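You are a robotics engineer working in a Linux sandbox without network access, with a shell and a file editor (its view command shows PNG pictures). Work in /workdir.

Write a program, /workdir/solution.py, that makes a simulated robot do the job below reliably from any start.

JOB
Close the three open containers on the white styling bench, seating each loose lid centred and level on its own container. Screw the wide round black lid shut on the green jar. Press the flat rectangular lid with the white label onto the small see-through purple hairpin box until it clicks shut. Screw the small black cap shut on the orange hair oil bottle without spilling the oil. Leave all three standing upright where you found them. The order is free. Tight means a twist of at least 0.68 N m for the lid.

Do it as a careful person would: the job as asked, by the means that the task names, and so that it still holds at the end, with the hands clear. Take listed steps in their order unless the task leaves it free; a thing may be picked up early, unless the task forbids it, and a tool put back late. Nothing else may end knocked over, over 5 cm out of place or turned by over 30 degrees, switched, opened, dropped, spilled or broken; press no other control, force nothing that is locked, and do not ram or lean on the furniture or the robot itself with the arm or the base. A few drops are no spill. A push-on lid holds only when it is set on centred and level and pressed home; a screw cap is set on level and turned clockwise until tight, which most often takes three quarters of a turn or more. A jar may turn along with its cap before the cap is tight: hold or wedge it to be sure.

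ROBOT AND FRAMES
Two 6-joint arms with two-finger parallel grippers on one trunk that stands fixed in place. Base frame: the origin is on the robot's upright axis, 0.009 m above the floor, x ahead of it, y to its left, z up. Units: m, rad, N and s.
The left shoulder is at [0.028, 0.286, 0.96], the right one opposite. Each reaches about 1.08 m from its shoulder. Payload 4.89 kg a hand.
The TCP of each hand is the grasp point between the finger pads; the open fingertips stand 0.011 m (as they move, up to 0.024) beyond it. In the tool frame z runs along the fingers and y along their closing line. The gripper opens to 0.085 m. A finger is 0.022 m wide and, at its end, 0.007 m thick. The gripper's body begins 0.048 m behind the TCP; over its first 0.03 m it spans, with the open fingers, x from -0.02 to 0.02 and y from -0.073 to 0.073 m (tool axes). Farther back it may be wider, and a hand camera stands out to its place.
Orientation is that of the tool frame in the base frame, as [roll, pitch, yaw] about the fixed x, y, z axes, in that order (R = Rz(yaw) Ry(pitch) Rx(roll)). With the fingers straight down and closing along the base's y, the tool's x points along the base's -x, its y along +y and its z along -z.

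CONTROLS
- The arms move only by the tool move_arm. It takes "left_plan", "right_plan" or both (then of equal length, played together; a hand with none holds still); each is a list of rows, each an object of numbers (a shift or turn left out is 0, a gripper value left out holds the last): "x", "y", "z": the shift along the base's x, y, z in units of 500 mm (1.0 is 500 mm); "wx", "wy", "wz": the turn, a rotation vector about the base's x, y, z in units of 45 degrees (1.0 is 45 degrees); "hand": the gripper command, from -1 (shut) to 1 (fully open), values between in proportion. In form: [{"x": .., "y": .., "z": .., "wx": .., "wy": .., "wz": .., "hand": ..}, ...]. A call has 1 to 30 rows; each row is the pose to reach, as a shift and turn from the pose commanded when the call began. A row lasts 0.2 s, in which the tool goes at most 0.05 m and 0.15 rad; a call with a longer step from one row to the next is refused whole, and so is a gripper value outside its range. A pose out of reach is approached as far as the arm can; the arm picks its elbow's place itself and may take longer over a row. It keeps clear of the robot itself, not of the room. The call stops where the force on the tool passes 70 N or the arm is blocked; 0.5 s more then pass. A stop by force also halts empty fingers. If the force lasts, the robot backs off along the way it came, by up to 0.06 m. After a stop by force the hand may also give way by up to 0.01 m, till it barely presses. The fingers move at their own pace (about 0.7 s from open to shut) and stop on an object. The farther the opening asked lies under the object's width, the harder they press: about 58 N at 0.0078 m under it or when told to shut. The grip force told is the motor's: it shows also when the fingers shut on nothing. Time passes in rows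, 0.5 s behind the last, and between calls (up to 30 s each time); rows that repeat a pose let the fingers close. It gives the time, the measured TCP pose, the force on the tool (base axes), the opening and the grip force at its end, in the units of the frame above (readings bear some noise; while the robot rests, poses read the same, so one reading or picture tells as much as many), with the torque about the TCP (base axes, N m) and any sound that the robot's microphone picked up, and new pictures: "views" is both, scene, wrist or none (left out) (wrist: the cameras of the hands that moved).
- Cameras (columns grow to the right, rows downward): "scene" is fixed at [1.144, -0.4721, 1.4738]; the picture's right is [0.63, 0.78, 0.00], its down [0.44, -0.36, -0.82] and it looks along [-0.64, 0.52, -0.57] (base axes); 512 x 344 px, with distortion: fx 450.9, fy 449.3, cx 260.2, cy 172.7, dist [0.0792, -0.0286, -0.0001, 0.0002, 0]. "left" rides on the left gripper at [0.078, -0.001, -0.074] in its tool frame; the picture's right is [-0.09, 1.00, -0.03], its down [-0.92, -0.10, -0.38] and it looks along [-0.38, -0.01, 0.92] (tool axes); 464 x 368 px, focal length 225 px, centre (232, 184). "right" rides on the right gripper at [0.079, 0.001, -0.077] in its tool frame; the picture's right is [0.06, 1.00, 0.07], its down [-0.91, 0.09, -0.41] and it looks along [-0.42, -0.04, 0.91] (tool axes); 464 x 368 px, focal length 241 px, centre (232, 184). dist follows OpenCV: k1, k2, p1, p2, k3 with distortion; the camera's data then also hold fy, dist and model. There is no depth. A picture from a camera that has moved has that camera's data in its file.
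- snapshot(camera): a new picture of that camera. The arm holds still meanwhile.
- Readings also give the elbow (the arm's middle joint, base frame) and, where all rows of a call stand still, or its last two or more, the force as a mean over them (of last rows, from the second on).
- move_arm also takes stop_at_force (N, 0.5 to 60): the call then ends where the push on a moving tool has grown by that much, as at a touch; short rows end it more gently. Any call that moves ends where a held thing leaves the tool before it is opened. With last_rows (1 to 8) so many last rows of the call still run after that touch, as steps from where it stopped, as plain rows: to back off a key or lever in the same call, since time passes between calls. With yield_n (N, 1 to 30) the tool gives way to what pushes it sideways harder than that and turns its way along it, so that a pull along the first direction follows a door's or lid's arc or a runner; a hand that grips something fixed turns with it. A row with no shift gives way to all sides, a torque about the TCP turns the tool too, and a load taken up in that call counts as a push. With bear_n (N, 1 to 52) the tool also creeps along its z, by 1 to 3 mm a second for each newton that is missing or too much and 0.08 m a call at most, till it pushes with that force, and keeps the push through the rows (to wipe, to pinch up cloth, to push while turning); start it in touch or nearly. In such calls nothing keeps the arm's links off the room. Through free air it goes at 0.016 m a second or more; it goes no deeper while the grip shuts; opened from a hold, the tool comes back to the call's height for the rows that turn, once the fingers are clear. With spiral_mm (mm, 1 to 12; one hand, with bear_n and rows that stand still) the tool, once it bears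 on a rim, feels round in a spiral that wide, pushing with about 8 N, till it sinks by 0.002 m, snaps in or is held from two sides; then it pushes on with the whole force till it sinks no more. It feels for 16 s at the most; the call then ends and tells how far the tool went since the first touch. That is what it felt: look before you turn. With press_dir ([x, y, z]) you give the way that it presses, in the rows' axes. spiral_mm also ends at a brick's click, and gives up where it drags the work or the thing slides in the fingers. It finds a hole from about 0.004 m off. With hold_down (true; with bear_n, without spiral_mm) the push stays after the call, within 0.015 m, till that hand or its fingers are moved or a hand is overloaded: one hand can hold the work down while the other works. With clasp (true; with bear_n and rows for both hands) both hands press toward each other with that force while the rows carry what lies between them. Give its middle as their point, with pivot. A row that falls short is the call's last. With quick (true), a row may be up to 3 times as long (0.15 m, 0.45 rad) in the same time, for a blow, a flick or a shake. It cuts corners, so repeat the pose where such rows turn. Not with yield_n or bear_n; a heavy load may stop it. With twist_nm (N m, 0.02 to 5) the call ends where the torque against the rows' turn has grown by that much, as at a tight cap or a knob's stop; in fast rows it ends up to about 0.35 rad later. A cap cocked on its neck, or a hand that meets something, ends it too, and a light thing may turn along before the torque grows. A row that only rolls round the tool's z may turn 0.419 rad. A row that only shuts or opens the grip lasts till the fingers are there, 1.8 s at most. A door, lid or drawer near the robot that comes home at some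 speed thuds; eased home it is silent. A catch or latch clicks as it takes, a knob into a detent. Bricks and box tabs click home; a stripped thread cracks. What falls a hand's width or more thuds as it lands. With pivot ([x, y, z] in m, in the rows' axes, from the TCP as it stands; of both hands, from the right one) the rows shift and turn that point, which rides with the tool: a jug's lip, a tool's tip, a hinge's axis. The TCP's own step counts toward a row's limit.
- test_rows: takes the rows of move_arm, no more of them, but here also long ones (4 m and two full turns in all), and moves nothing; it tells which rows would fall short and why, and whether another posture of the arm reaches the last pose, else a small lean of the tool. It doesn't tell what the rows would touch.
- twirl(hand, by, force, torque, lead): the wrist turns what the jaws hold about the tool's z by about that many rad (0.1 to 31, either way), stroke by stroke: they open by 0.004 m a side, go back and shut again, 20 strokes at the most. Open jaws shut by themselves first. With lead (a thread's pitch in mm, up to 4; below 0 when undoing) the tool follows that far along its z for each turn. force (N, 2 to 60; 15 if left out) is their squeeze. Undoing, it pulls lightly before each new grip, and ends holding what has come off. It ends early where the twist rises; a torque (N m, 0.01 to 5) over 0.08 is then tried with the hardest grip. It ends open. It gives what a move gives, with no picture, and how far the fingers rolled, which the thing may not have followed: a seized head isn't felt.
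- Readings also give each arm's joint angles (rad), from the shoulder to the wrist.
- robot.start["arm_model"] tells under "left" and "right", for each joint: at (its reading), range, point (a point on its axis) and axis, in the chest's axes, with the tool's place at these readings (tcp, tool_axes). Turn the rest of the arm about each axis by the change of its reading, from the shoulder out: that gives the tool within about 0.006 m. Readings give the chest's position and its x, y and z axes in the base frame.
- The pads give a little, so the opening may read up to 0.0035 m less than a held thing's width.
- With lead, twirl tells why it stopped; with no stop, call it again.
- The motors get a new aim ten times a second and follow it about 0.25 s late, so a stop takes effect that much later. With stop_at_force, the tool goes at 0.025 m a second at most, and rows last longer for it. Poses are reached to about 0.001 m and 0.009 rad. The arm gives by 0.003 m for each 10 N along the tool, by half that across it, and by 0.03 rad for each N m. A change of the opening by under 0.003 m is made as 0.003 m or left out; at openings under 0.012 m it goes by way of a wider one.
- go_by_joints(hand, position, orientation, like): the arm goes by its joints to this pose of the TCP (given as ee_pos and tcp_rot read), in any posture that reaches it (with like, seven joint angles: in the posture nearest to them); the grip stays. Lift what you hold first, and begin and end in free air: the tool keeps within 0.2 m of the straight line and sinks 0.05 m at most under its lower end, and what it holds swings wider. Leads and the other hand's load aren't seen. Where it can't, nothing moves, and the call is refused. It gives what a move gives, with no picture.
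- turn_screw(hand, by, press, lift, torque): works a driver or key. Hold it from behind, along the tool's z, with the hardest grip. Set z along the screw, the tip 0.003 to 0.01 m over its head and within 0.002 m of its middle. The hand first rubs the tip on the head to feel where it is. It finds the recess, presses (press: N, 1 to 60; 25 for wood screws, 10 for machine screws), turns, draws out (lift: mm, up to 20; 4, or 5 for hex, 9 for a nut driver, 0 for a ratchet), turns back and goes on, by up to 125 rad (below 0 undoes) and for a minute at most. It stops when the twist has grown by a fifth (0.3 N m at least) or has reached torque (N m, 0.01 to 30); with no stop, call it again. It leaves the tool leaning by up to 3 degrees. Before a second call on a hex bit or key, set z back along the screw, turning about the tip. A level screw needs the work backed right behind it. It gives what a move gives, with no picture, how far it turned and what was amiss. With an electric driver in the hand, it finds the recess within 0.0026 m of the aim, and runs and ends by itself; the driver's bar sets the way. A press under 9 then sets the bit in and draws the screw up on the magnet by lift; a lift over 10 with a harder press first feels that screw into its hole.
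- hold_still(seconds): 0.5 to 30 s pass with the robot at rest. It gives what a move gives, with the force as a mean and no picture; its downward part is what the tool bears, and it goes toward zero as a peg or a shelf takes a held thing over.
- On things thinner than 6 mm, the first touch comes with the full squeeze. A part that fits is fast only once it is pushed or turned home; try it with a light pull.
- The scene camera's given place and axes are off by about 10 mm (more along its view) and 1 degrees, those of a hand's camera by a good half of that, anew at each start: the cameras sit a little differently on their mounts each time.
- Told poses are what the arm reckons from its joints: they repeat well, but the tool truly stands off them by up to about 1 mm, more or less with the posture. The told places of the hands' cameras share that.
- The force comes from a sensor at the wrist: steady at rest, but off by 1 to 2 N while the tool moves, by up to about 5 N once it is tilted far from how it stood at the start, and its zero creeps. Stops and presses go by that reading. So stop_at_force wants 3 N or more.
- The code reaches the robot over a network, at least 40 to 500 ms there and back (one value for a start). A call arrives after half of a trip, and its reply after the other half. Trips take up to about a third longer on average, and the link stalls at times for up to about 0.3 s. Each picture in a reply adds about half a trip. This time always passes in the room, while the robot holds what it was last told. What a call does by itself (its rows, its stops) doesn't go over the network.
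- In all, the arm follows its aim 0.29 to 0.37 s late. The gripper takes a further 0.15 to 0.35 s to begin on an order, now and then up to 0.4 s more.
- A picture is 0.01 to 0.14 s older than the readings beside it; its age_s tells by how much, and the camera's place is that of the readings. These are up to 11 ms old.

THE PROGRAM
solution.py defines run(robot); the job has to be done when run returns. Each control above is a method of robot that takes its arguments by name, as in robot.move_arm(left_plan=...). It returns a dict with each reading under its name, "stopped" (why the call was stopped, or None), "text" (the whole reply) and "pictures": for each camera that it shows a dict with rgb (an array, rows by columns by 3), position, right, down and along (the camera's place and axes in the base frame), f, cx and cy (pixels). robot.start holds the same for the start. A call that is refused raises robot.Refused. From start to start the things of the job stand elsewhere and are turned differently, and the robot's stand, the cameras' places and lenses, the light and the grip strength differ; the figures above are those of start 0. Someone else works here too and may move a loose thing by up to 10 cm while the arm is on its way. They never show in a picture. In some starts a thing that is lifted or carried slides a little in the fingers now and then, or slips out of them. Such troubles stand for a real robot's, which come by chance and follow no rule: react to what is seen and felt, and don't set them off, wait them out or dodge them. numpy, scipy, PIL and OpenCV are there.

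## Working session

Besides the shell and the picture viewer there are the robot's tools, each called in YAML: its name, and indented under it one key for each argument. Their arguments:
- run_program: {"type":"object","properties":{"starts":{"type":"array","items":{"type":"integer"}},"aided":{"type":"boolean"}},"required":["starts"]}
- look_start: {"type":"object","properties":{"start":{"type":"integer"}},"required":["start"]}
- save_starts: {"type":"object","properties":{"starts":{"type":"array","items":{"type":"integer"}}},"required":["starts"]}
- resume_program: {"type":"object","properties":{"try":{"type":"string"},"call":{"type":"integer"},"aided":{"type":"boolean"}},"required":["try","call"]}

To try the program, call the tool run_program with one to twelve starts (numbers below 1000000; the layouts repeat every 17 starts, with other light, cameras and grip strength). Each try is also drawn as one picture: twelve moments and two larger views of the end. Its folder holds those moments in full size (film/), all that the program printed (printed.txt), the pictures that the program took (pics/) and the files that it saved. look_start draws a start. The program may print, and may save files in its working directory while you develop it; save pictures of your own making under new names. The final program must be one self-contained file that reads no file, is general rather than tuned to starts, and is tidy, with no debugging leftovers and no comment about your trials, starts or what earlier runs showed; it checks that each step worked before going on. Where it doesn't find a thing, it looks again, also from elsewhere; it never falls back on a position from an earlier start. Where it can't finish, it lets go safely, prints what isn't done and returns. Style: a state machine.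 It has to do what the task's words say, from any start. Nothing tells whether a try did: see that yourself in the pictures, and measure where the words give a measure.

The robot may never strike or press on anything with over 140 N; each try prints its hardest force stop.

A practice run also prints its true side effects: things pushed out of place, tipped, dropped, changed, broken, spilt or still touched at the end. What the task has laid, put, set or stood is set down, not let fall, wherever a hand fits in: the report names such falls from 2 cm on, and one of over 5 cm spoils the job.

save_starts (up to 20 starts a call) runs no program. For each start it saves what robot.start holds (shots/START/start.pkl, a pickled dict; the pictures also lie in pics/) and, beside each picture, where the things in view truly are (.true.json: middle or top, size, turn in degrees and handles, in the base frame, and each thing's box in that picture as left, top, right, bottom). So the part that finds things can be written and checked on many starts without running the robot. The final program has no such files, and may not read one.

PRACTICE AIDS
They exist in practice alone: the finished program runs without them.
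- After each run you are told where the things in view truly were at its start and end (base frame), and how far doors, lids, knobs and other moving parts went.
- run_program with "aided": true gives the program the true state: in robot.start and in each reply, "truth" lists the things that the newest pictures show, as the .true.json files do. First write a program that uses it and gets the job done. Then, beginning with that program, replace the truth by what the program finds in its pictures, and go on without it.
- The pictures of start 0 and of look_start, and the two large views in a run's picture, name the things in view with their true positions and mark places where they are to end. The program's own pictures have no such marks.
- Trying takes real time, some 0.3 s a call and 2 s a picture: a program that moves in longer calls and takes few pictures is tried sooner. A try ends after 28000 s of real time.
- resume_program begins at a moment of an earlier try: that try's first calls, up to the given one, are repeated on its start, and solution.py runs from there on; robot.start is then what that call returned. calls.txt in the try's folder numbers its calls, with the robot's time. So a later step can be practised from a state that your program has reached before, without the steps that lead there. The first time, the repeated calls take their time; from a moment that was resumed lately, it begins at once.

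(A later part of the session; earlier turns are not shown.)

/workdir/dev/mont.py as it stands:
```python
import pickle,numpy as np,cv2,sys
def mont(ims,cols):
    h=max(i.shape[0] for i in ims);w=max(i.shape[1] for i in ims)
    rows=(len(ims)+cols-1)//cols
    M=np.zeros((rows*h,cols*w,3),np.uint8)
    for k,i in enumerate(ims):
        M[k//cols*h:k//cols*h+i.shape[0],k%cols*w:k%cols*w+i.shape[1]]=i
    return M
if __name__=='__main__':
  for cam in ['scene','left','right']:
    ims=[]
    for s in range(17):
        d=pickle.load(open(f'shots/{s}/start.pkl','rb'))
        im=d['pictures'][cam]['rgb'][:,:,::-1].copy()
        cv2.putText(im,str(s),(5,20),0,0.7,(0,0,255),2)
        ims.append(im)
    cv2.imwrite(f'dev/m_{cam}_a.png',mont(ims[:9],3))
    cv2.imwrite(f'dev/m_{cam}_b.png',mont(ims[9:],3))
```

View /workdir/dev/a.png

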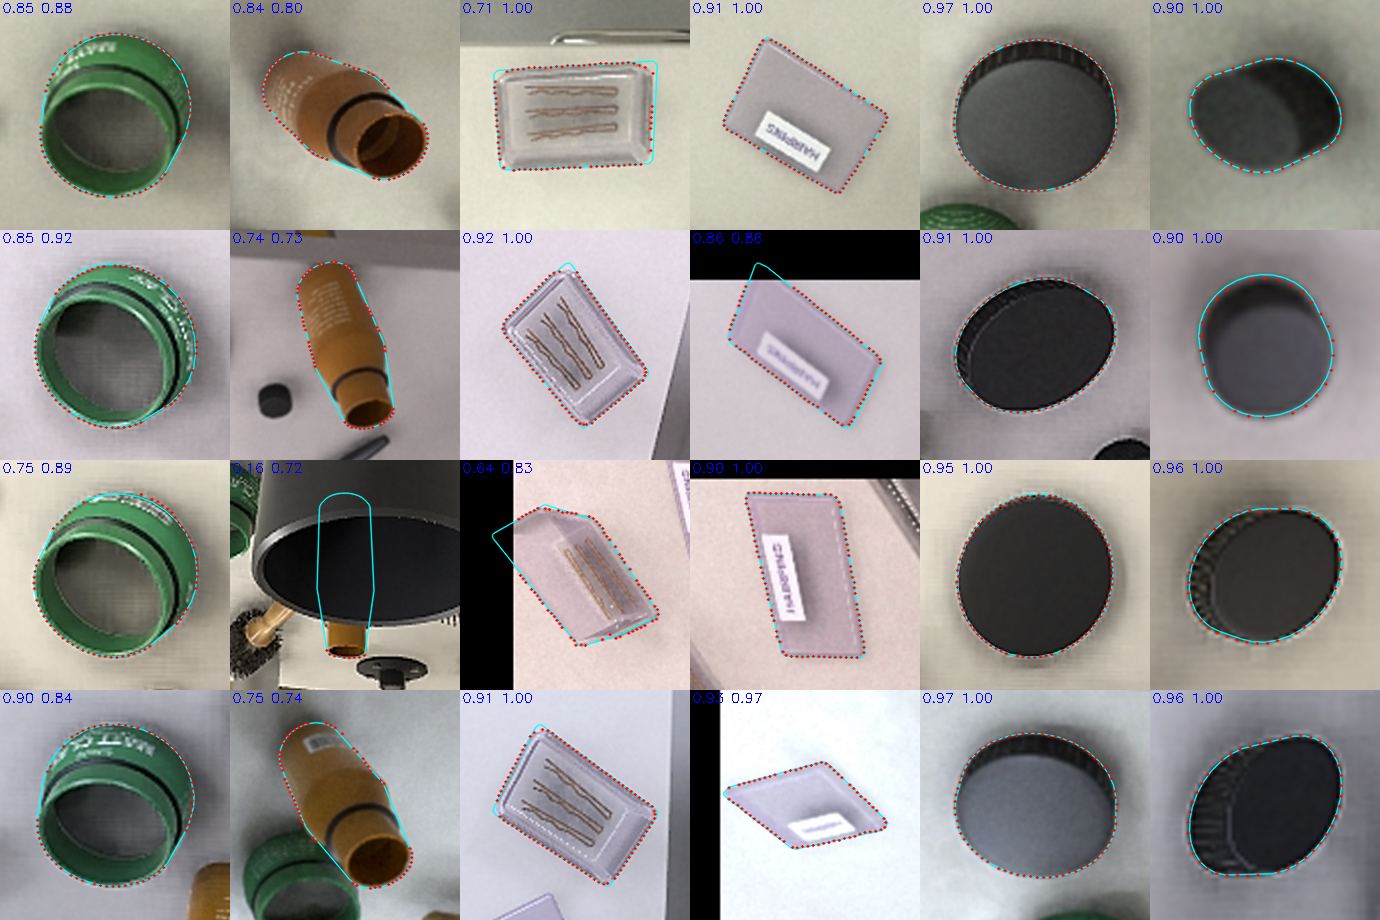

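```bash
cd /workdir && ls . src dev runs && cat src/a_geometry.py src/b_view.py
```

```text
.:
dev
pics
runs
shots
solution.py
src
start0

dev:
a.png
e1.py
e2.py
e3.py
e4.py
e5.py
e6.py
e7.py
m_left_a.png
m_left_b.png
m_right_a.png
m_right_b.png
m_scene_a.png
m_scene_b.png
mk.sh
mont.py
tr.py
v3.py
v4.py
v5.py
vl.py
xlib.py

runs:
002_start3
003_start0
004_start0
005_start0
006_start0
008_start0
009_start10
009_start2
009_start8
010_start17
011_start0
011_start1
011_start11
011_start14
011_start3
011_start5
011_start7
011_start9

src:
a_geometry.py
b_view.py
c_fit.py
import heapq
from dataclasses import dataclass, field, replace
from functools import cached_property

import cv2
import numpy as np
from scipy import ndimage
from scipy.spatial.transform import Rotation

# --------------------------------------------------------------------------
# Geometry of the arms and hands
# --------------------------------------------------------------------------

SIDE = {"left": 1.0, "right": -1.0}
UP = np.array([0.0, 0.0, 1.0])
FULL_OPENING = 0.085
ARM_BASE = np.array([0.06, -0.42, 0.96])  # the left arm is the mirror image
UPPER_ARM, FOREARM, WRIST_OFFSET, WRIST_LINK, TOOL_LENGTH = 0.425, 0.392, 0.134, 0.1, 0.242


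def turn(vector):
    return Rotation.from_rotvec(vector).as_matrix()


def turn_between(first, second):
    return Rotation.from_matrix(second @ first.T).as_rotvec()


def wrap(angle, period=2 * np.pi):
    return (angle + period / 2) % period - period / 2


def heading(angle):
    return np.array([np.cos(angle), np.sin(angle), 0.0])


def length(vector):
    return float(np.linalg.norm(vector))


def attitude(yaw, lean=0.0):
    """Tool axes with a level closing line and the fingers leaning toward `yaw`."""
    ahead, across = heading(yaw), heading(yaw + np.pi / 2)
    along = np.sin(lean) * ahead - np.cos(lean) * UP
    return np.column_stack([-np.cos(lean) * ahead - np.sin(lean) * UP, across, along])


@dataclass(frozen=True)
class Pose:
    at: np.ndarray
    axes: np.ndarray

    @property
    def yaw(self):
        return float(np.arctan2(-self.axes[0, 1], self.axes[1, 1]))

    def shifted(self, shift):
        return Pose(self.at + shift, self.axes)

    def raised(self, rise):
        return self.shifted(rise * UP)

    def at_height(self, z):
        return self.raised(z - self.at[2])

    def to_base(self, points):
        return self.at + points @ self.axes.T

    def to_local(self, points):
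        return (points - self.at) @ self.axes

    def toward(self, other, step, step_angle):
        """Evenly spaced poses up to and including `other`."""
        shift, twist = other.at - self.at, turn_between(self.axes, other.axes)
        count = int(max(1, np.ceil(length(shift) / step), np.ceil(length(twist) / step_angle)))
        shares = np.arange(1, count + 1)[:, None] / count
        return [Pose(at, axes) for at, axes in zip(self.at + shares * shift, turn(shares * twist) @ self.axes)]


def arm_base(side):
    return ARM_BASE * [1, -SIDE[side], 1]


def bearing(side, point):
    """The direction in which an arm reaches for a point."""
    way = point - arm_base(side)
    return float(np.arctan2(way[1], way[0]))


def arm_joints(side, pose, spare=0.008):
    """Places of the elbow and the three wrist joints, or None if the pose is out of reach."""
    mirror = np.array([1.0, -SIDE[side], 1.0])
    tool_x, tool_z = pose.axes[:, 0] * mirror, pose.axes[:, 2] * mirror
    third = pose.at * mirror - TOOL_LENGTH * tool_z - ARM_BASE
    radius = np.hypot(third[0], third[1])
    if radius < 0.25:
        return None
    pan = np.arctan2(third[1], third[0]) - np.arcsin(WRIST_OFFSET / radius)
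    ahead, inward = heading(pan), heading(pan + np.pi / 2)
    pitch = np.arctan2(tool_z @ ahead, -tool_z[2])
    link = np.cos(pitch) * ahead + np.sin(pitch) * UP
    second = third - WRIST_LINK * link
    first = second - WRIST_OFFSET * inward
    span = length(first)
    if not 0.3 < span < UPPER_ARM + FOREARM - spare or abs(tool_z @ inward) > 0.9:
        return None
    bend = np.arccos((span ** 2 - UPPER_ARM ** 2 - FOREARM ** 2) / (2 * UPPER_ARM * FOREARM))
    lift = np.arctan2(first @ ahead, first[2]) - np.arctan2(FOREARM * np.sin(bend), UPPER_ARM + FOREARM * np.cos(bend))
    if lift + bend + pitch > 4.68 or tool_x @ link > 0.96:
        return None
    elbow = UPPER_ARM * (np.sin(lift) * ahead + np.cos(lift) * UP)
    return (np.array([elbow, first, second, third]) + ARM_BASE) * mirror


def fingertip(opening):
    """How far the fingertips stand beyond the TCP at an opening."""
    return float(np.sqrt(0.0571 ** 2 - (opening / 2 - 0.0051) ** 2)) - 0.0325


# --------------------------------------------------------------------------
# Pictures
# --------------------------------------------------------------------------

def corners(xs, ys, zs):
    return np.array([[x, y, z] for x in xs for y in ys for z in zs])


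def finger_blocks(opening, pad):
    """Convex blocks, in the tool frame, that cover the fingers and the palm."""
    tip, half = fingertip(opening), opening / 2
    blocks = [corners((-0.02, 0.018 + pad), (-0.045, 0.045), (-0.07, -0.047 + pad))]
    for sign in (-1, 1):
        end = corners((-0.011 - pad, 0.011 + pad), (half - pad, half + 0.014 + pad), (tip - 0.038, tip + pad))
        joint = corners((-0.02, 0.02 + pad), (half - pad, half + 0.033 + pad), (tip - 0.036 + pad,))
        root = corners((-0.02, 0.02 + pad), (0.0, 0.075), (-0.07,))
        blocks += [end * [1, sign, 1], np.vstack([joint, root]) * [1, sign, 1]]
    return blocks


def sample(image, pixels, outside=np.nan):
    """Values of an image at sub-pixel places."""
    flat = np.ascontiguousarray(pixels, np.float32).reshape(-1, pixels.shape[-2], 2)
    values = cv2.remap(image.astype(np.float32, copy=False), flat, None, cv2.INTER_LINEAR,
                       borderMode=cv2.BORDER_CONSTANT, borderValue=(outside,) * 4)
    return values.reshape(pixels.shape[:-1] + image.shape[2:])


class View:
    """A picture from a hand camera. `mount` is that camera's correction, shared by its views."""

    def __init__(self, picture, tool, opening, mount):
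        self.rgb = np.asarray(picture["rgb"], np.float32)
        self.focal = np.array([picture["f"], picture.get("fy", picture["f"])])
        self.centre = np.array([picture["cx"], picture["cy"]]) - 0.5
        axes = np.column_stack([picture["right"], picture["down"], picture["along"]])
        self.told = Pose(np.array(picture["position"], float), Rotation.from_matrix(axes).as_matrix())
        self.tool, self.opening, self.mount = tool, opening, mount

    @property
    def camera(self):
        return Pose(self.told.to_base(self.mount[:3]), self.told.axes @ cv2.Rodrigues(self.mount[3:])[0])

    def project(self, points):
        local = self.camera.to_local(points)
        return self.centre + self.focal * local[..., :2] / np.maximum(local[..., 2:], 0.005)

    def ray(self, pixel):
        way = self.camera.axes @ np.append((pixel - self.centre) / self.focal, 1.0)
        return way / length(way)

    def cover(self, blocks):
        """Mask of the pixels that some convex blocks cover."""
        mask = np.zeros(self.rgb.shape[:2], np.uint8)
        for block in blocks:
            pixels = np.clip(self.project(block), -20000, 20000)
            cv2.fillConvexPoly(mask, cv2.convexHull(np.round(pixels).astype(np.int32)), 1)
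        return mask > 0

    def fingers(self):
        pad = 0.0015 if self.mount.any() else 0.008
        return self.cover([self.tool.to_base(block) for block in finger_blocks(self.opening, pad)])

    @cached_property
    def tone(self):
        """Colours relative to the white of the bench."""
        smooth = cv2.GaussianBlur(self.rgb, (0, 0), 0.7)
        light = smooth.mean(axis=2)
        low, high = np.percentile(light, [70, 92])
        white = np.median(smooth[(light >= low) & (light <= high)], axis=0)
        return smooth / np.maximum(white, 1.0)

    @cached_property
    def tints(self):
        """For each colour, an image that is high on things of that colour and low on the bench."""
        red, green, blue = np.moveaxis(self.tone, 2, 0)
        return {"black": 1 - (red + green + blue) / 3,
                "green": 3 * (green - red) + 0.3 * (1 - red),
                "orange": 2 * (red - blue),
                "purple": 4 * (red + blue - 2 * green) + 1.5 * (1 - green)}

    @cached_property
    def masks(self):
        """For each colour, the pixels that have it."""
        tone = cv2.GaussianBlur(self.tone, (0, 0), 0.8)
        light = tone.mean(axis=2)
        red, green, blue = np.moveaxis(tone, 2, 0) / (light + 0.06)
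        spread = np.ptp(tone, axis=2) / (light + 0.06)
        vivid = spread > 0.25
        lilac = ((red + blue) / 2 - green > 0.03) & (blue > red - 0.01) & (red > green) & (light > 0.4)
        return {"black": (light < 0.36) & (spread < 0.35),
                "green": (green - red > 0.3) & (green - blue > 0.22),
                "orange": (red - green > 0.35) & (red - blue > 0.8) & (green > blue),
                "purple": lilac & ~ndimage.binary_dilation(vivid, iterations=3),
                "vivid": vivid}
```

```bash
cd /workdir && cat src/c_fit.py dev/vl.py dev/v5.py dev/v4.py
```

```text
# --------------------------------------------------------------------------
# The things of the job, and fitting their outlines to pictures
# --------------------------------------------------------------------------

@dataclass(frozen=True)
class Kind:
    """`rings` is the side profile: (share of the height, share of the width), from the foot up."""
    colour: str
    width: float
    height: float
    rings: tuple
    long_side: float = 0.0  # in widths; 0 for round things


KINDS = {
    "jar": Kind("green", 0.080, 0.054, ((0, .88), (.07, .955), (.25, 1), (.42, .985), (.57, .93), (.68, .85),
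                                        (.74, .86), (.8, .82), (1, .835))),
    "bottle": Kind("orange", 0.0425, 0.130, ((0, .9), (.025, 1), (.62, 1), (.7, .92), (.83, .62), (.86, .6), (1, .62))),
    "jar lid": Kind("black", 0.074, 0.015, ((0, 1), (.92, 1), (1, .975))),
    "cap": Kind("black", 0.032, 0.020, ((0, 1), (.94, 1), (1, .94))),
    "box": Kind("purple", 0.0467, 0.041, ((0, .9), (1, 1)), 1.63),
    "box lid": Kind("purple", 0.0487, 0.007, ((0, 1), (1, 1)), 1.605),
}
X, Y, FOOT, WIDTH, HEIGHT, YAW, LONG_SIDE, TILT_X, TILT_Y = range(9)
RING_POINTS = 32
RING_WAYS = np.array([heading(2 * np.pi * (k + 0.5) / RING_POINTS)[:2] for k in range(RING_POINTS)])


class Thing:
    """A thing's place and size, as one vector that the fit can adjust."""

    def __init__(self, name, foot, yaw=0.0):
        self.name, self.kind = name, KINDS[name]
        self.values = np.array([*foot, self.kind.width, self.kind.height, yaw, self.kind.long_side, 0.0, 0.0])

    foot = property(lambda self: self.values[:3].copy())
    top = property(lambda self: self.foot + self.height * UP)
    width = property(lambda self: float(self.values[WIDTH]))
    height = property(lambda self: float(self.values[HEIGHT]))
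    yaw = property(lambda self: float(self.values[YAW]))
    tilt = property(lambda self: length(self.values[TILT_X:]))
    is_round = property(lambda self: not self.kind.long_side)
    radius = property(lambda self: self.width / 2 * float(np.hypot(1.0, self.values[LONG_SIDE])))

    def moved(self, foot, yaw=None):
        """An upright copy at another place."""
        other = Thing(self.name, foot)
        other.values[WIDTH:TILT_X] = self.values[WIDTH:TILT_X]
        other.values[YAW] = self.yaw if yaw is None else yaw
        return other

    def frame(self):
        tilt = cv2.Rodrigues(np.append(self.values[TILT_X:], 0.0))[0]
        return Pose(self.foot, tilt @ cv2.Rodrigues(self.yaw * UP)[0])

    def vertices(self, pad=0.0):
        levels, shares = np.array(self.kind.rings).T
        half = shares[:, None, None] * self.width / 2 + pad
        if self.is_round:
            flat = half * RING_WAYS
        else:
            corner = 0.06 * self.width
            extra = np.array([(self.values[LONG_SIDE] - 1) * self.width / 2, 0.0])
            flat = np.sign(RING_WAYS) * (half + extra - corner) + corner * RING_WAYS
        heights = np.repeat(levels * (self.height + pad), RING_POINTS)
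        return self.frame().to_base(np.column_stack([flat.reshape(-1, 2), heights]))

    def distance(self, points):
        """About how far points lie outside the thing."""
        local = self.frame().to_local(points)
        if self.is_round:
            levels, shares = np.array(self.kind.rings).T
            beside = np.hypot(local[..., 0], local[..., 1])
            beside = beside - np.interp(local[..., 2] / self.height, levels, shares) * self.width / 2
        else:
            gap = np.abs(local[..., :2]) - np.array([self.values[LONG_SIDE], 1.0]) * self.width / 2
            beside = np.linalg.norm(np.maximum(gap, 0), axis=-1) + np.minimum(gap.max(axis=-1), 0)
        above = local[..., 2] - self.height
        return np.hypot(np.maximum(beside, 0), np.maximum(above, 0)) + np.minimum(np.maximum(beside, above), 0)


class Outline:
    """The edge points that a view shows near a thing's expected outline."""

    def __init__(self, view, thing, hidden, reach):
        self.view, self.thing = view, thing
        pixels = view.project(thing.vertices())
        first = cv2.convexHull(pixels.astype(np.float32), returnPoints=False)[:, 0]
        second = np.roll(first, -1)
        sides = pixels[second] - pixels[first]
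        spans = np.linalg.norm(sides, axis=1) + 1e-9
        ends = np.cumsum(spans)
        spots = np.linspace(0, ends[-1], int(np.clip(ends[-1] / 2.5, 16, 120)), endpoint=False)
        side = np.searchsorted(ends, spots, side="right")
        first, second = first[side], second[side]
        share = (1 - (ends[side] - spots) / spans[side])[:, None]
        expected = pixels[first] + share * sides[side]
        normals = sides[side][:, ::-1] * [1, -1] / spans[side][:, None]
        normals *= np.sign(np.sum(normals * (expected - pixels.mean(axis=0)), axis=1))[:, None]

        steps = np.arange(-reach - 1.5, reach + 1.6, 0.5)
        probes = expected[:, None] + steps[:, None] * normals[:, None]
        profile = sample(view.tints[thing.kind.colour], probes)
        usable = np.abs(first // RING_POINTS - second // RING_POINTS) <= 1
        usable &= np.isfinite(profile).all(axis=1)
        usable &= sample(hidden, probes[:, np.abs(steps) < 2], 1.0).max(axis=1) < 0.5
        fall = np.nan_to_num(profile[:, :-4] - profile[:, 4:])
        steps = steps[2:-2]
        best = 1 + np.argmax((fall * (1 - 0.3 * (steps / reach) ** 2))[:, 1:-1], axis=1)
        before, peak, after = (fall[np.arange(len(best)), best + k] for k in (-1, 0, 1))
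        offset = steps[best] + 0.25 * (after - before) / np.maximum(2 * peak - before - after, 1e-6)
        found = usable & (peak > 0.05) & (peak >= np.maximum(before, after))

        self.in_view, self.usable = float(usable.mean()), int(usable.sum())
        self.first, self.second, self.share = first[found], second[found], share[found]
        self.normals = normals[found]
        self.edge = (expected + offset[:, None] * normals)[found]

    def misfit(self):
        """How many pixels the thing's outline now lies outside each edge point."""
        vertices = self.thing.vertices()
        points = vertices[self.first] * (1 - self.share) + vertices[self.second] * self.share
        return np.sum((self.view.project(points) - self.edge) * self.normals, axis=1)

    def support(self):
        """The share of the visible outline that lies on an edge."""
        return float(np.sum(np.abs(self.misfit()) < 1.2) / max(self.usable, 1))


class Unknown:
    """One number to fit. It may stand in several vectors; `spread` says how far it may stray."""

    def __init__(self, vectors, index, spread):
        self.vectors, self.index, self.spread = vectors, index, spread
        self.change = 0.0

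    def add(self, amount):
        self.change += amount
        for vector in self.vectors:
            vector[self.index] += amount

    def affects(self, outline):
        return any(v is outline.thing.values or v is outline.view.mount for v in self.vectors)


def unknowns_of(thing, spreads):
    return [Unknown([thing.values], index, spread) for index, spread in spreads.items()
            if not (thing.is_round and index in (YAW, LONG_SIDE))]


def adjust(outlines, unknowns, tolerance):
    """One robust Gauss-Newton step, in units of each unknown's spread."""
    slopes, misfits, weights = [], [], []
    for outline in outlines:
        misfit = outline.misfit()
        slope = np.zeros((len(misfit), len(unknowns)))
        for column, unknown in enumerate(unknowns):
            if unknown.affects(outline):
                unknown.add(1e-3 * unknown.spread)
                slope[:, column] = (outline.misfit() - misfit) / 1e-3
                unknown.add(-1e-3 * unknown.spread)
        slopes.append(slope)
        misfits.append(misfit)
    slope, misfit = np.vstack(slopes), np.concatenate(misfits)
    strayed = np.array([unknown.change / unknown.spread for unknown in unknowns])
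    step = np.zeros(len(unknowns))
    for _ in range(8):
        weight = (1 + ((misfit + slope @ step) / tolerance) ** 2) ** -2 / tolerance ** 2
        weighted = slope.T * weight
        step = -np.linalg.solve(weighted @ slope + np.eye(len(step)), weighted @ misfit + strayed)
    for unknown, amount in zip(unknowns, step):
        unknown.add(amount * unknown.spread)


def fit(pairs, unknowns, others=(), reaches=(10, 10, 7, 5, 3, 2.5, 2.5)):
    """Fits the unknowns to (view, thing) pairs and returns the outlines as they then lie."""
    hidden = [(view.fingers() | view.cover([o.vertices() for o in others if o.name != thing.name])).astype(np.float32)
              for view, thing in pairs]

    def outlines(reach):
        return [Outline(view, thing, mask, reach) for (view, thing), mask in zip(pairs, hidden)]

    for reach in reaches:
        adjust(outlines(reach), unknowns, 0.4 * reach)
    return outlines(2.5)


def support(outlines):
    """How well a thing shows in those views that hold a fair part of it."""
    shares = [outline.support() for outline in outlines if outline.in_view > 0.3]
    return float(np.mean(shares)) if shares else 0.0


import pickle,sys,glob,time
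sys.path.insert(0,'/workdir/dev')
from mont import mont
for f in sorted(glob.glob('/workdir/src/[a-e]_*.py')): exec(compile(open(f).read(),f,'exec'))
NAMES={'jar':'hair clay jar','bottle':'hair oil bottle','box':'hairpin box','box lid':'hairpin box lid','jar lid':'jarlid','cap':'cap'}
def load(d):
    L=pickle.load(open(d+'/log.pkl','rb')); T=pickle.load(open(d+'/truth.pkl','rb'))
    M={h:np.zeros(6) for h in SIDE}; V=[]
    for tag,r in L:
        for h,p in r['pictures'].items():
            if h=='scene': continue
            v=View(p,Pose(np.array(r[h+'_ee_pos']),Rotation.from_euler('xyz',r[h+'_tcp_rot']).as_matrix()),r[h+'_gripper_width'],M[h]); v.tag=tag; v.side=h; V.append(v)
    return V,T,M
def tthing(n,t):
    th=Thing(n,[*t['centre'][:2],t['foot_top_z'][0]],np.radians(t['yaw']) if 'box' in n else 0); return th
def err(th,t):
    e=f"{th.name}: d=({(th.foot[0]-t['centre'][0])*1e3:.1f},{(th.foot[1]-t['centre'][1])*1e3:.1f},{(th.foot[2]-t['foot_top_z'][0])*1e3:.1f}) w{(th.width-t['size'][1])*1e3:+.1f} top{(th.top[2]-t['foot_top_z'][1])*1e3:+.1f}"
    if not th.is_round: e+=f" yaw{np.degrees(wrap(th.yaw-np.radians(t['yaw']),np.pi)):+.1f} L{(th.width*th.values[LONG_SIDE]-t['size'][0])*1e3:+.1f}"
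    return e
def crop(o,size=230):
    v=o.view; px=v.project(o.thing.vertices()); c=(px.min(0)+px.max(0))/2; r=np.ptp(px,axis=0).max()/2*1.3+4; k=size/2/r
    A=np.array([[k,0,size/2-k*c[0]],[0,k,size/2-k*c[1]]]); im=cv2.warpAffine(v.rgb.astype(np.uint8)[:,:,::-1],A,(size,size),flags=cv2.INTER_CUBIC)
    f=lambda p:np.round(((p-c)*k+size/2)*16).astype(np.int32)
    cv2.polylines(im,[cv2.convexHull(f(px))],True,(255,255,0),1,cv2.LINE_AA,4)
    for p in f(o.edge): cv2.circle(im,tuple(int(a) for a in p),14,(0,0,255),-1,cv2.LINE_AA,4)
    cv2.putText(im,f'{o.support():.2f} {o.in_view:.2f}',(2,12),0,0.45,(255,0,0)); return im
from vl import *
ims=[]
for s in (0,1,3,5,7,9,11,14):
    V,T,M=load(f'runs/011_start{s}'); S=[v for v in V if v.tag in('high','survey')]
    th={n:tthing(n,T[NAMES[n]]) for n in NAMES}
    rng=np.random.default_rng(s)
    for t in th.values(): t.values[:2]+=rng.normal(0,0.003,2); t.values[2]+=0.005
    R=[t for t in th.values() if t.is_round]
    U=[Unknown([M[h]],i,0.006 if i<3 else 0.012) for h in M for i in range(6)]+[Unknown([t.values for t in th.values()],FOOT,0.02)]
    for t in R: U+=unknowns_of(t,{X:.02,Y:.02,WIDTH:.1*t.width,HEIGHT:.12*t.height})
    t0=time.time()
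    O=fit([(v,t) for v in S for t in R],U,R,(12,12,10,8,6,4,3,2.5,2.5))
    print(s,round(time.time()-t0,1),*[(h,(M[h][:3]*1e3).round(1).tolist(),np.degrees(M[h][3:]).round(2).tolist()) for h in M],'med',np.median(np.abs(np.concatenate([o.misfit() for o in O]))).round(2))
    print('   ',' | '.join(err(t,T[NAMES[t.name]])+f" s{support([o for o in O if o.thing is t]):.2f}" for t in R))
    for n in ('box','box lid'):
        t=th[n]; o=fit([(v,t) for v in S],unknowns_of(t,{X:.02,Y:.02,WIDTH:.1*t.width,HEIGHT:.12*t.height,YAW:0.3,LONG_SIDE:0.05}),th.values()); O+=o
        print('   ',err(t,T[NAMES[n]]),f's{support(o):.2f}',end='')
    print()
    if s in (0,7,11,14):
        for n in NAMES: ims.append(crop(max([o for o in O if o.thing.name==n],key=lambda o:o.usable)))
cv2.imwrite('dev/a.png',mont(ims,6))
from vl import *
ims=[]
for s in (0,3,7,9,11,14):
    V,T,M=load(f'runs/011_start{s}'); V=[v for v in V if v.tag in('high','survey')]
    tz=T['hair clay jar']['foot_top_z'][0]
    xs,ys=np.arange(0.58,1.15,0.003),np.arange(-0.8,0.65,0.003)
    P=np.stack(np.meshgrid(xs,ys,[tz+0.008],indexing='ij'),-1)[:,:,0]
    A=[];B=[]
    for v in V:
        t=v.tone.copy(); f=v.fingers(); t[f]=np.nan; px=v.project(P); A.append(sample(t,px))
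        m=v.masks; c=np.zeros_like(t); c[m['black']]=(0.5,0.5,0.5); c[m['green']]=(0,1,0); c[m['orange']]=(1,0.5,0); c[m['purple']]=(1,0,1); c[f]=np.nan
        B.append(sample(c,px))
    ims+=[np.clip(np.nan_to_num(np.nanmedian(A,0))*220,0,255).astype(np.uint8)[:,:,::-1],(np.nan_to_num(np.nanmean(B,0))*255).astype(np.uint8)[:,:,::-1]]
cv2.imwrite('dev/a.png',mont(ims,4))
```

```bash
cd /workdir && cat dev/xlib.py dev/e4.py dev/e6.py dev/e7.py dev/mk.sh dev/tr.py dev/mont.py
```

```text
import numpy as np, pickle, time, builtins
def print(*a): builtins.print(*a,file=open("out.txt","a"))
from scipy.spatial.transform import Rotation as Rot
def rz(a): return Rot.from_rotvec([0,0,a]).as_matrix()
def ry(a): return Rot.from_rotvec([0,a,0]).as_matrix()
def rx(a): return Rot.from_rotvec([a,0,0]).as_matrix()
DOWN=np.diag([-1.,1,-1])
def ori(yaw=0,lean=0): return rz(yaw)@ry(-lean)@DOWN
class X:
    def __init__(s,robot):
        s.r=robot; s.last=robot.start; s.log=[]; s.T={}; s.note(robot.start,'start')
    def note(s,rep,tag=''):
        s.last=rep
        for t in rep.get('truth',[]) if isinstance(rep.get('truth',[]),list) else rep['truth'].get('things',[]):
            n=t['name']
            if n=='lid': n='jarlid' if t['size'][0]>0.05 else 'cap'
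            s.T[n]=t
        if rep.get('pictures'):
            s.log.append((tag,rep))
        return rep
    def save(s): pickle.dump(s.log,open('log.pkl','wb'))
    def pose(s,h): return np.array(s.last[h+'_ee_pos']),Rot.from_euler('xyz',s.last[h+'_tcp_rot']).as_matrix()
    def show(s,h,tag=''):
        l=s.last
        extra=[x.replace("; the commanded pose now lies on the row's line, as far along as the tool got","")[:260] for x in l['text'].split('\n') if not x.startswith(('left_','right_','chest','clock','pictures','left joints','right joints'))]
        p,R=s.pose(h)
        f=lambda v,k,d:' '.join(f'{a*k:.{d}f}' for a in v)
        print(f"{tag} t={l['clock']} p={f(p,1000,1)} yaw={np.degrees(np.arctan2(-R[0,1],R[1,1])):.1f} z={f(R[:2,2],57.3,1)} F={f(l[h+'_ft_force'],1,1)} T={f(l[h+'_ft_torque'],1,2)} w={l[h+'_gripper_width']*1000:.1f} g={l[h+'_grip_force']:.0f}",*extra)
    def tr(s,*ns,cam='scene'):
        s.snap(cam); s.log.pop()
        print('      TRUE',' | '.join(f"{n[-6:]} {[int(round(a*1000)) for a in s.T[n]['centre'][:2]+s.T[n]['foot_top_z']]} y{s.T[n]['yaw']:.0f} t{s.T[n]['tilt']}" for n in ns))
    def top(s,n): return np.array([*s.T[n]['centre'][:2],s.T[n]['foot_top_z'][1]])
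    def rows(s,d,w,n=None,width=None,v=0.04,om=0.13):
        d=np.array(d,float);w=np.array(w,float)
        n=n or int(max(1,np.ceil(np.linalg.norm(d)/v),np.ceil(np.linalg.norm(w)/om)))
        out=[]
        for i in range(1,n+1):
            a=d*i/n/0.5;b=w*i/n/(np.pi/4)
            r=dict(x=a[0],y=a[1],z=a[2],wx=b[0],wy=b[1],wz=b[2])
            r={k:float(x) for k,x in r.items()}
            if width is not None: r['hand']=float(np.clip(width/0.085*2-1,-1,1))
            out.append(r)
        return out
    def rel(s,h,d=(0,0,0),w=(0,0,0),n=None,width=None,v=0.04,om=0.13,tag='',**k):
        s.note(s.r.move_arm(**{h+'_plan':s.rows(d,w,n,width,v,om)},**k),tag); s.show(h,tag); return s.last
    def go(s,h,p,R=None,**k):
        p0,R0=s.pose(h)
        w=(0,0,0) if R is None else Rot.from_matrix(R@R0.T).as_rotvec()
        return s.rel(h,np.array(p)-p0,w,**k)
    def grip(s,h,width,tag='grip',**k): return s.rel(h,width=width,tag=tag,**k)
    def snap(s,c,tag=''):
        rep=s.r.snapshot(camera=c)
        l=s.last
        s.note({**l,**rep},tag)
        return rep
def run(robot):
    x=X(robot); top=x.top; tr=x.tr
    h='right'; g='left'; J='hair clay jar'
    tz=0.866
    home=top(J)
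    # box lid out of the way
    a=np.radians(x.T['hairpin box lid']['yaw']); b=np.radians(x.T['hairpin box']['yaw'])
    x.go(h,top('hairpin box lid')+[0,0,0.06],ori(a),width=0.065)
    x.go(h,top('hairpin box lid')+[0,0,0.03],ori(a))
    x.go(h,top('hairpin box lid')+[0,0,0.0145],ori(a))
    x.grip(h,0.046)
    x.rel(h,(0,0,0.08),views='wrist')
    x.go(h,top('hairpin box')+[0,0.003,0.05],ori(b))
    x.go(h,top('hairpin box')+[0,0.003,0.03],ori(b),views='wrist')
    x.rel(h,(0,0,-0.02),n=10,stop_at_force=4,tag='touch',views='wrist')
    tr('hairpin box lid','hairpin box')
    x.grip(h,0.065)
    x.rel(h,(0,0,0.05),views='wrist')
    x.grip(h,0.0)
    x.rel(h,(0,0,-0.06),n=12,stop_at_force=4,tag='touch')
    for f in (10,20,40):
        x.rel(h,n=4,bear_n=f,tag='bear%d'%f)
        tr('hairpin box lid','hairpin box')
    x.rel(h,(0,0,0.08),width=0.085,views='wrist')
    # carry the jar
    R=ori(0.3,0.3)
    x.go(h,home+[0,0,0.08],R)
    x.go(h,home+[0,0,0.03],R)
    x.go(h,home+[0,0,0.003],R)
    x.grip(h,0.0,views='wrist')
    x.rel(h,(0,0,0.005)); tr(J)
    x.go(h,[0.82,-0.11,home[2]+0.008],v=0.015)
    x.go(h,[0.708,-0.11,home[2]+0.008],v=0.015); tr(J)
    x.rel(h,(0,0,-0.02),n=10,stop_at_force=4,tag='touch')
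    x.grip(h,0.085)
    x.rel(h,(0,0,0.1),views='wrist'); tr(J)
    st=top(J)
    x.go(g,[0.52,0.0,1.05],ori(-0.2,1.0))
    Rg=ori(0,np.pi/2)
    x.go(g,[0.58,st[1],tz+0.024],Rg,views='both')
    print(x.last['left_joint angles'])
    x.go(g,[st[0]-0.05,st[1],tz+0.024],Rg)
    x.go(g,[st[0]-0.004,st[1],tz+0.024],Rg,n=12,stop_at_force=4); tr(J)
    x.grip(g,0,views='both'); tr(J)
    x.go(h,top(J)+[0,0,0.05],ori(0),views='wrist')
    x.go(h,top('jarlid')+[0,0,0.12],ori(0.6))
    x.go(h,top('jarlid')+[0,0,0.03],ori(0.6))
    x.go(h,top('jarlid')+[0,0,0.0],ori(0.6))
    x.grip(h,0.0,views='both')
    x.rel(h,(0,0,0.09),views='wrist')
    tr('jarlid',J)
    x.go(h,top(J)+[0,0,0.04],ori(2.0))
    x.go(h,top(J)+[0,0,0.025],ori(2.0),views='wrist')
    tr('jarlid',J)
    x.rel(h,(0,0,-0.03),n=10,stop_at_force=4,tag='touch',views='both')
    tr('jarlid',J)
    x.note(robot.twirl(hand=h,by=9,force=40,torque=0.9,lead=4)); x.show(h,'twirl'); print(x.last['text'][:600]); x.show(g)
    tr('jarlid',J)
    x.grip(h,0)
    for i in range(12):
        x.rel(h,w=(0,0,-0.04),n=1,tag='turn'); print('     holder T',x.last[g+'_ft_torque'],x.last[g+'_ft_force'])
        tr('jarlid',J)
    x.grip(h,0.085)
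    x.rel(h,(0,0,0.08),views='wrist')
    x.grip(g,0.085)
    x.rel(g,(-0.1,0,0),v=0.01); tr('jarlid',J)
    x.save()
def run(robot):
    x=X(robot); top=x.top; tr=x.tr
    h='left'; g='right'; J='hair oil bottle'
    tz=0.866
    home=top(J); show=x.show; x.show=lambda h,tag='': show(h,tag) if tag or x.last['stopped'] else None
    R=ori(-0.3,0.3)
    x.go(h,home+[0,0,0.08],R,width=0.045)
    x.go(h,home+[0,0,0.04],R)
    x.go(h,home+[0,0,0.007],R)
    x.grip(h,0.0,views='wrist')
    x.rel(h,(0,0,0.004))
    x.go(h,[0.705,0.14,home[2]+0.011],v=0.015); tr(J)
    x.rel(h,(0,0,-0.02),n=10,stop_at_force=4,tag='touch')
    x.grip(h,0.05)
    x.rel(h,(0,0,0.06),views='wrist'); tr(J)
    st=top(J)
    x.go(g,[0.52,0.0,1.05],ori(0.2,1.0))
    Rg=ori(0.0,np.pi/2)
    x.go(g,[0.58,st[1],tz+0.045],Rg,views='both')
    print(x.last['right_joint angles'])
    x.go(g,[st[0]-0.05,st[1],tz+0.045],Rg)
    x.go(g,[st[0]-0.006,st[1],tz+0.045],Rg,n=12,stop_at_force=4)
    x.grip(g,0.05)
    x.grip(g,0,views='both'); tr(J)
    x.go(h,top(J)+[0,0,0.05],ori(0),views='wrist')
    x.go(h,top('cap')+[0,0,0.17],ori(0.0))
    x.go(h,top('cap')+[0,0,0.03],ori(0.0))
    x.go(h,top('cap')+[0,0,0.005],ori(0.0))
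    x.grip(h,0.0,views='both')
    x.rel(h,(0,0,0.165),views='wrist')
    x.go(h,top(J)+[0.003,0,0.05],ori(0))
    x.go(h,top(J)+[0.003,0,0.04],ori(0),views='wrist')
    tr('cap',J)
    x.rel(h,(0,0,-0.035),n=10,stop_at_force=4,tag='touch',views='both')
    tr('cap',J)
    x.rel(h,n=5,bear_n=10,spiral_mm=5,tag='spiral',views='both')
    tr('cap',J)
    x.rel(h,n=2,tag='still')
    for i in range(14):
        x.rel(h,w=(0,0,-0.2),n=2,twist_nm=0.3,tag='turn' if i%4==3 else '')
    tr('cap',J)
    x.note(robot.twirl(hand=h,by=9,force=30,torque=0.4,lead=3)); x.show(h,'twirl'); x.show(g,'holder')
    tr('cap',J)
    x.grip(h,0)
    for i in range(8):
        x.rel(h,w=(0,0,-0.025),n=1,tag='turn')
        if i%2: tr('cap',J)
    x.grip(h,0.05)
    x.rel(h,(0,0,0.06),views='wrist')
    x.grip(g,0.085)
    x.rel(g,(-0.1,0,0),v=0.01); tr('cap',J)
    x.save()
def run(robot):
    x=X(robot); top=x.top; show=x.show; x.show=lambda h,tag='': show(h,tag) if x.last['stopped'] else None
    tz=x.T['hair clay jar']['foot_top_z'][0]
    def view(h,p,yaw,lean,tag):
        P=Pose(np.array(p,float),attitude(yaw,lean))
        while arm_joints(h,P,0.015) is None: P=P.shifted(-0.01*heading(bearing(h,P.at)))
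        x.go(h,P.at,P.axes,tag=tag,views='wrist' if tag else 'none')
    for h,s in SIDE.items(): view(h,(0.6,0.25*s,1.22),0,0.15,'high')
    for h,s in SIDE.items():
        z=tz+0.25
        view(h,(0.72,0.52*s,z),0,0,'survey')
        view(h,(0.80,0.34*s,z),-1.4*s,0,'survey')
        view(h,(0.72,0.27*s,z),0,0,'survey')
        view(h,(0.78,0.08*s,z),-1.3*s,0.1,'survey')
        view(h,(0.66,0.0*s,z-0.03),0,0.45,'survey')
        view(h,(0.70,-0.05*s,z),1.0*s,0,'survey')
        for n in (['cap','jarlid'] if h=='left' else ['hairpin box','hairpin box lid','jarlid']):
            if n not in x.T: continue
            t=top(n)
            tall=[(top(m),x.T[m]['size'][0]/2) for m in ('brush pot','hair oil bottle') if m in x.T]
            near=min(np.hypot(*(q-t)[:2])-r for q,r in tall)
            if arm_joints(h,Pose(t+[0,0,0.07],attitude(0)),0.015) is None: continue
            zz=tz+0.19 if near<0.115 else max(t[2]+0.05,tz+0.085)
            view(h,(t[0],t[1],tz+0.2),-1.3,0,'')
            view(h,(t[0],t[1],zz),-1.3,0,n)
            view(h,(t[0],t[1],zz),1.3,0,n)
            view(h,(t[0],t[1],tz+0.2),1.3,0,'')
        view(h,(0.55,0.35*s,tz+0.28),0,0,'')
    x.save(); pickle.dump(x.T,open('truth.pkl','wb'))
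#!/bin/bash
cd /workdir; cat dev/xlib.py "$@" > solution.py
import json,pickle
def truth(s):
    T={}
    for c in ['scene','left','right']:
        for t in json.load(open(f'/workdir/shots/{s}/pics/000_{c}.true.json'))['things']:
            n=t['name']
            if n=='lid': n='jarlid' if t['size'][0]>0.05 else 'cap'
            if n=='hairpin': continue
            T[n]=t
    return T
if __name__=='__main__':
    names=set()
    for s in range(17): names|=set(truth(s))
    for n in sorted(names):
        print(n)
        for s in range(17):
            t=truth(s).get(n)
            if t: print('  ',s,t['centre'],t['size'],t['yaw'],t['tilt'],t['foot_top_z'],{k:v for k,v in t.items() if k not in('name','centre','size','yaw','tilt','foot_top_z','box')})
    for s in range(17):
        d=pickle.load(open(f'shots/{s}/start.pkl','rb'))
        print(s,d['left_ee_pos'],d['right_ee_pos'],d['chest position'],d['pictures']['scene']['position'],[ (p['f'],p['rgb'].shape[:2], 'dist' in p) for p in d['pictures'].values()])
import pickle,numpy as np,cv2,sys
def mont(ims,cols):
    h=max(i.shape[0] for i in ims);w=max(i.shape[1] for i in ims)
    rows=(len(ims)+cols-1)//cols
    M=np.zeros((rows*h,cols*w,3),np.uint8)
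    for k,i in enumerate(ims):
        M[k//cols*h:k//cols*h+i.shape[0],k%cols*w:k%cols*w+i.shape[1]]=i
    return M
if __name__=='__main__':
  for cam in ['scene','left','right']:
    ims=[]
    for s in range(17):
        d=pickle.load(open(f'shots/{s}/start.pkl','rb'))
        im=d['pictures'][cam]['rgb'][:,:,::-1].copy()
        cv2.putText(im,str(s),(5,20),0,0.7,(0,0,255),2)
        ims.append(im)
    cv2.imwrite(f'dev/m_{cam}_a.png',mont(ims[:9],3))
    cv2.imwrite(f'dev/m_{cam}_b.png',mont(ims[9:],3))
```

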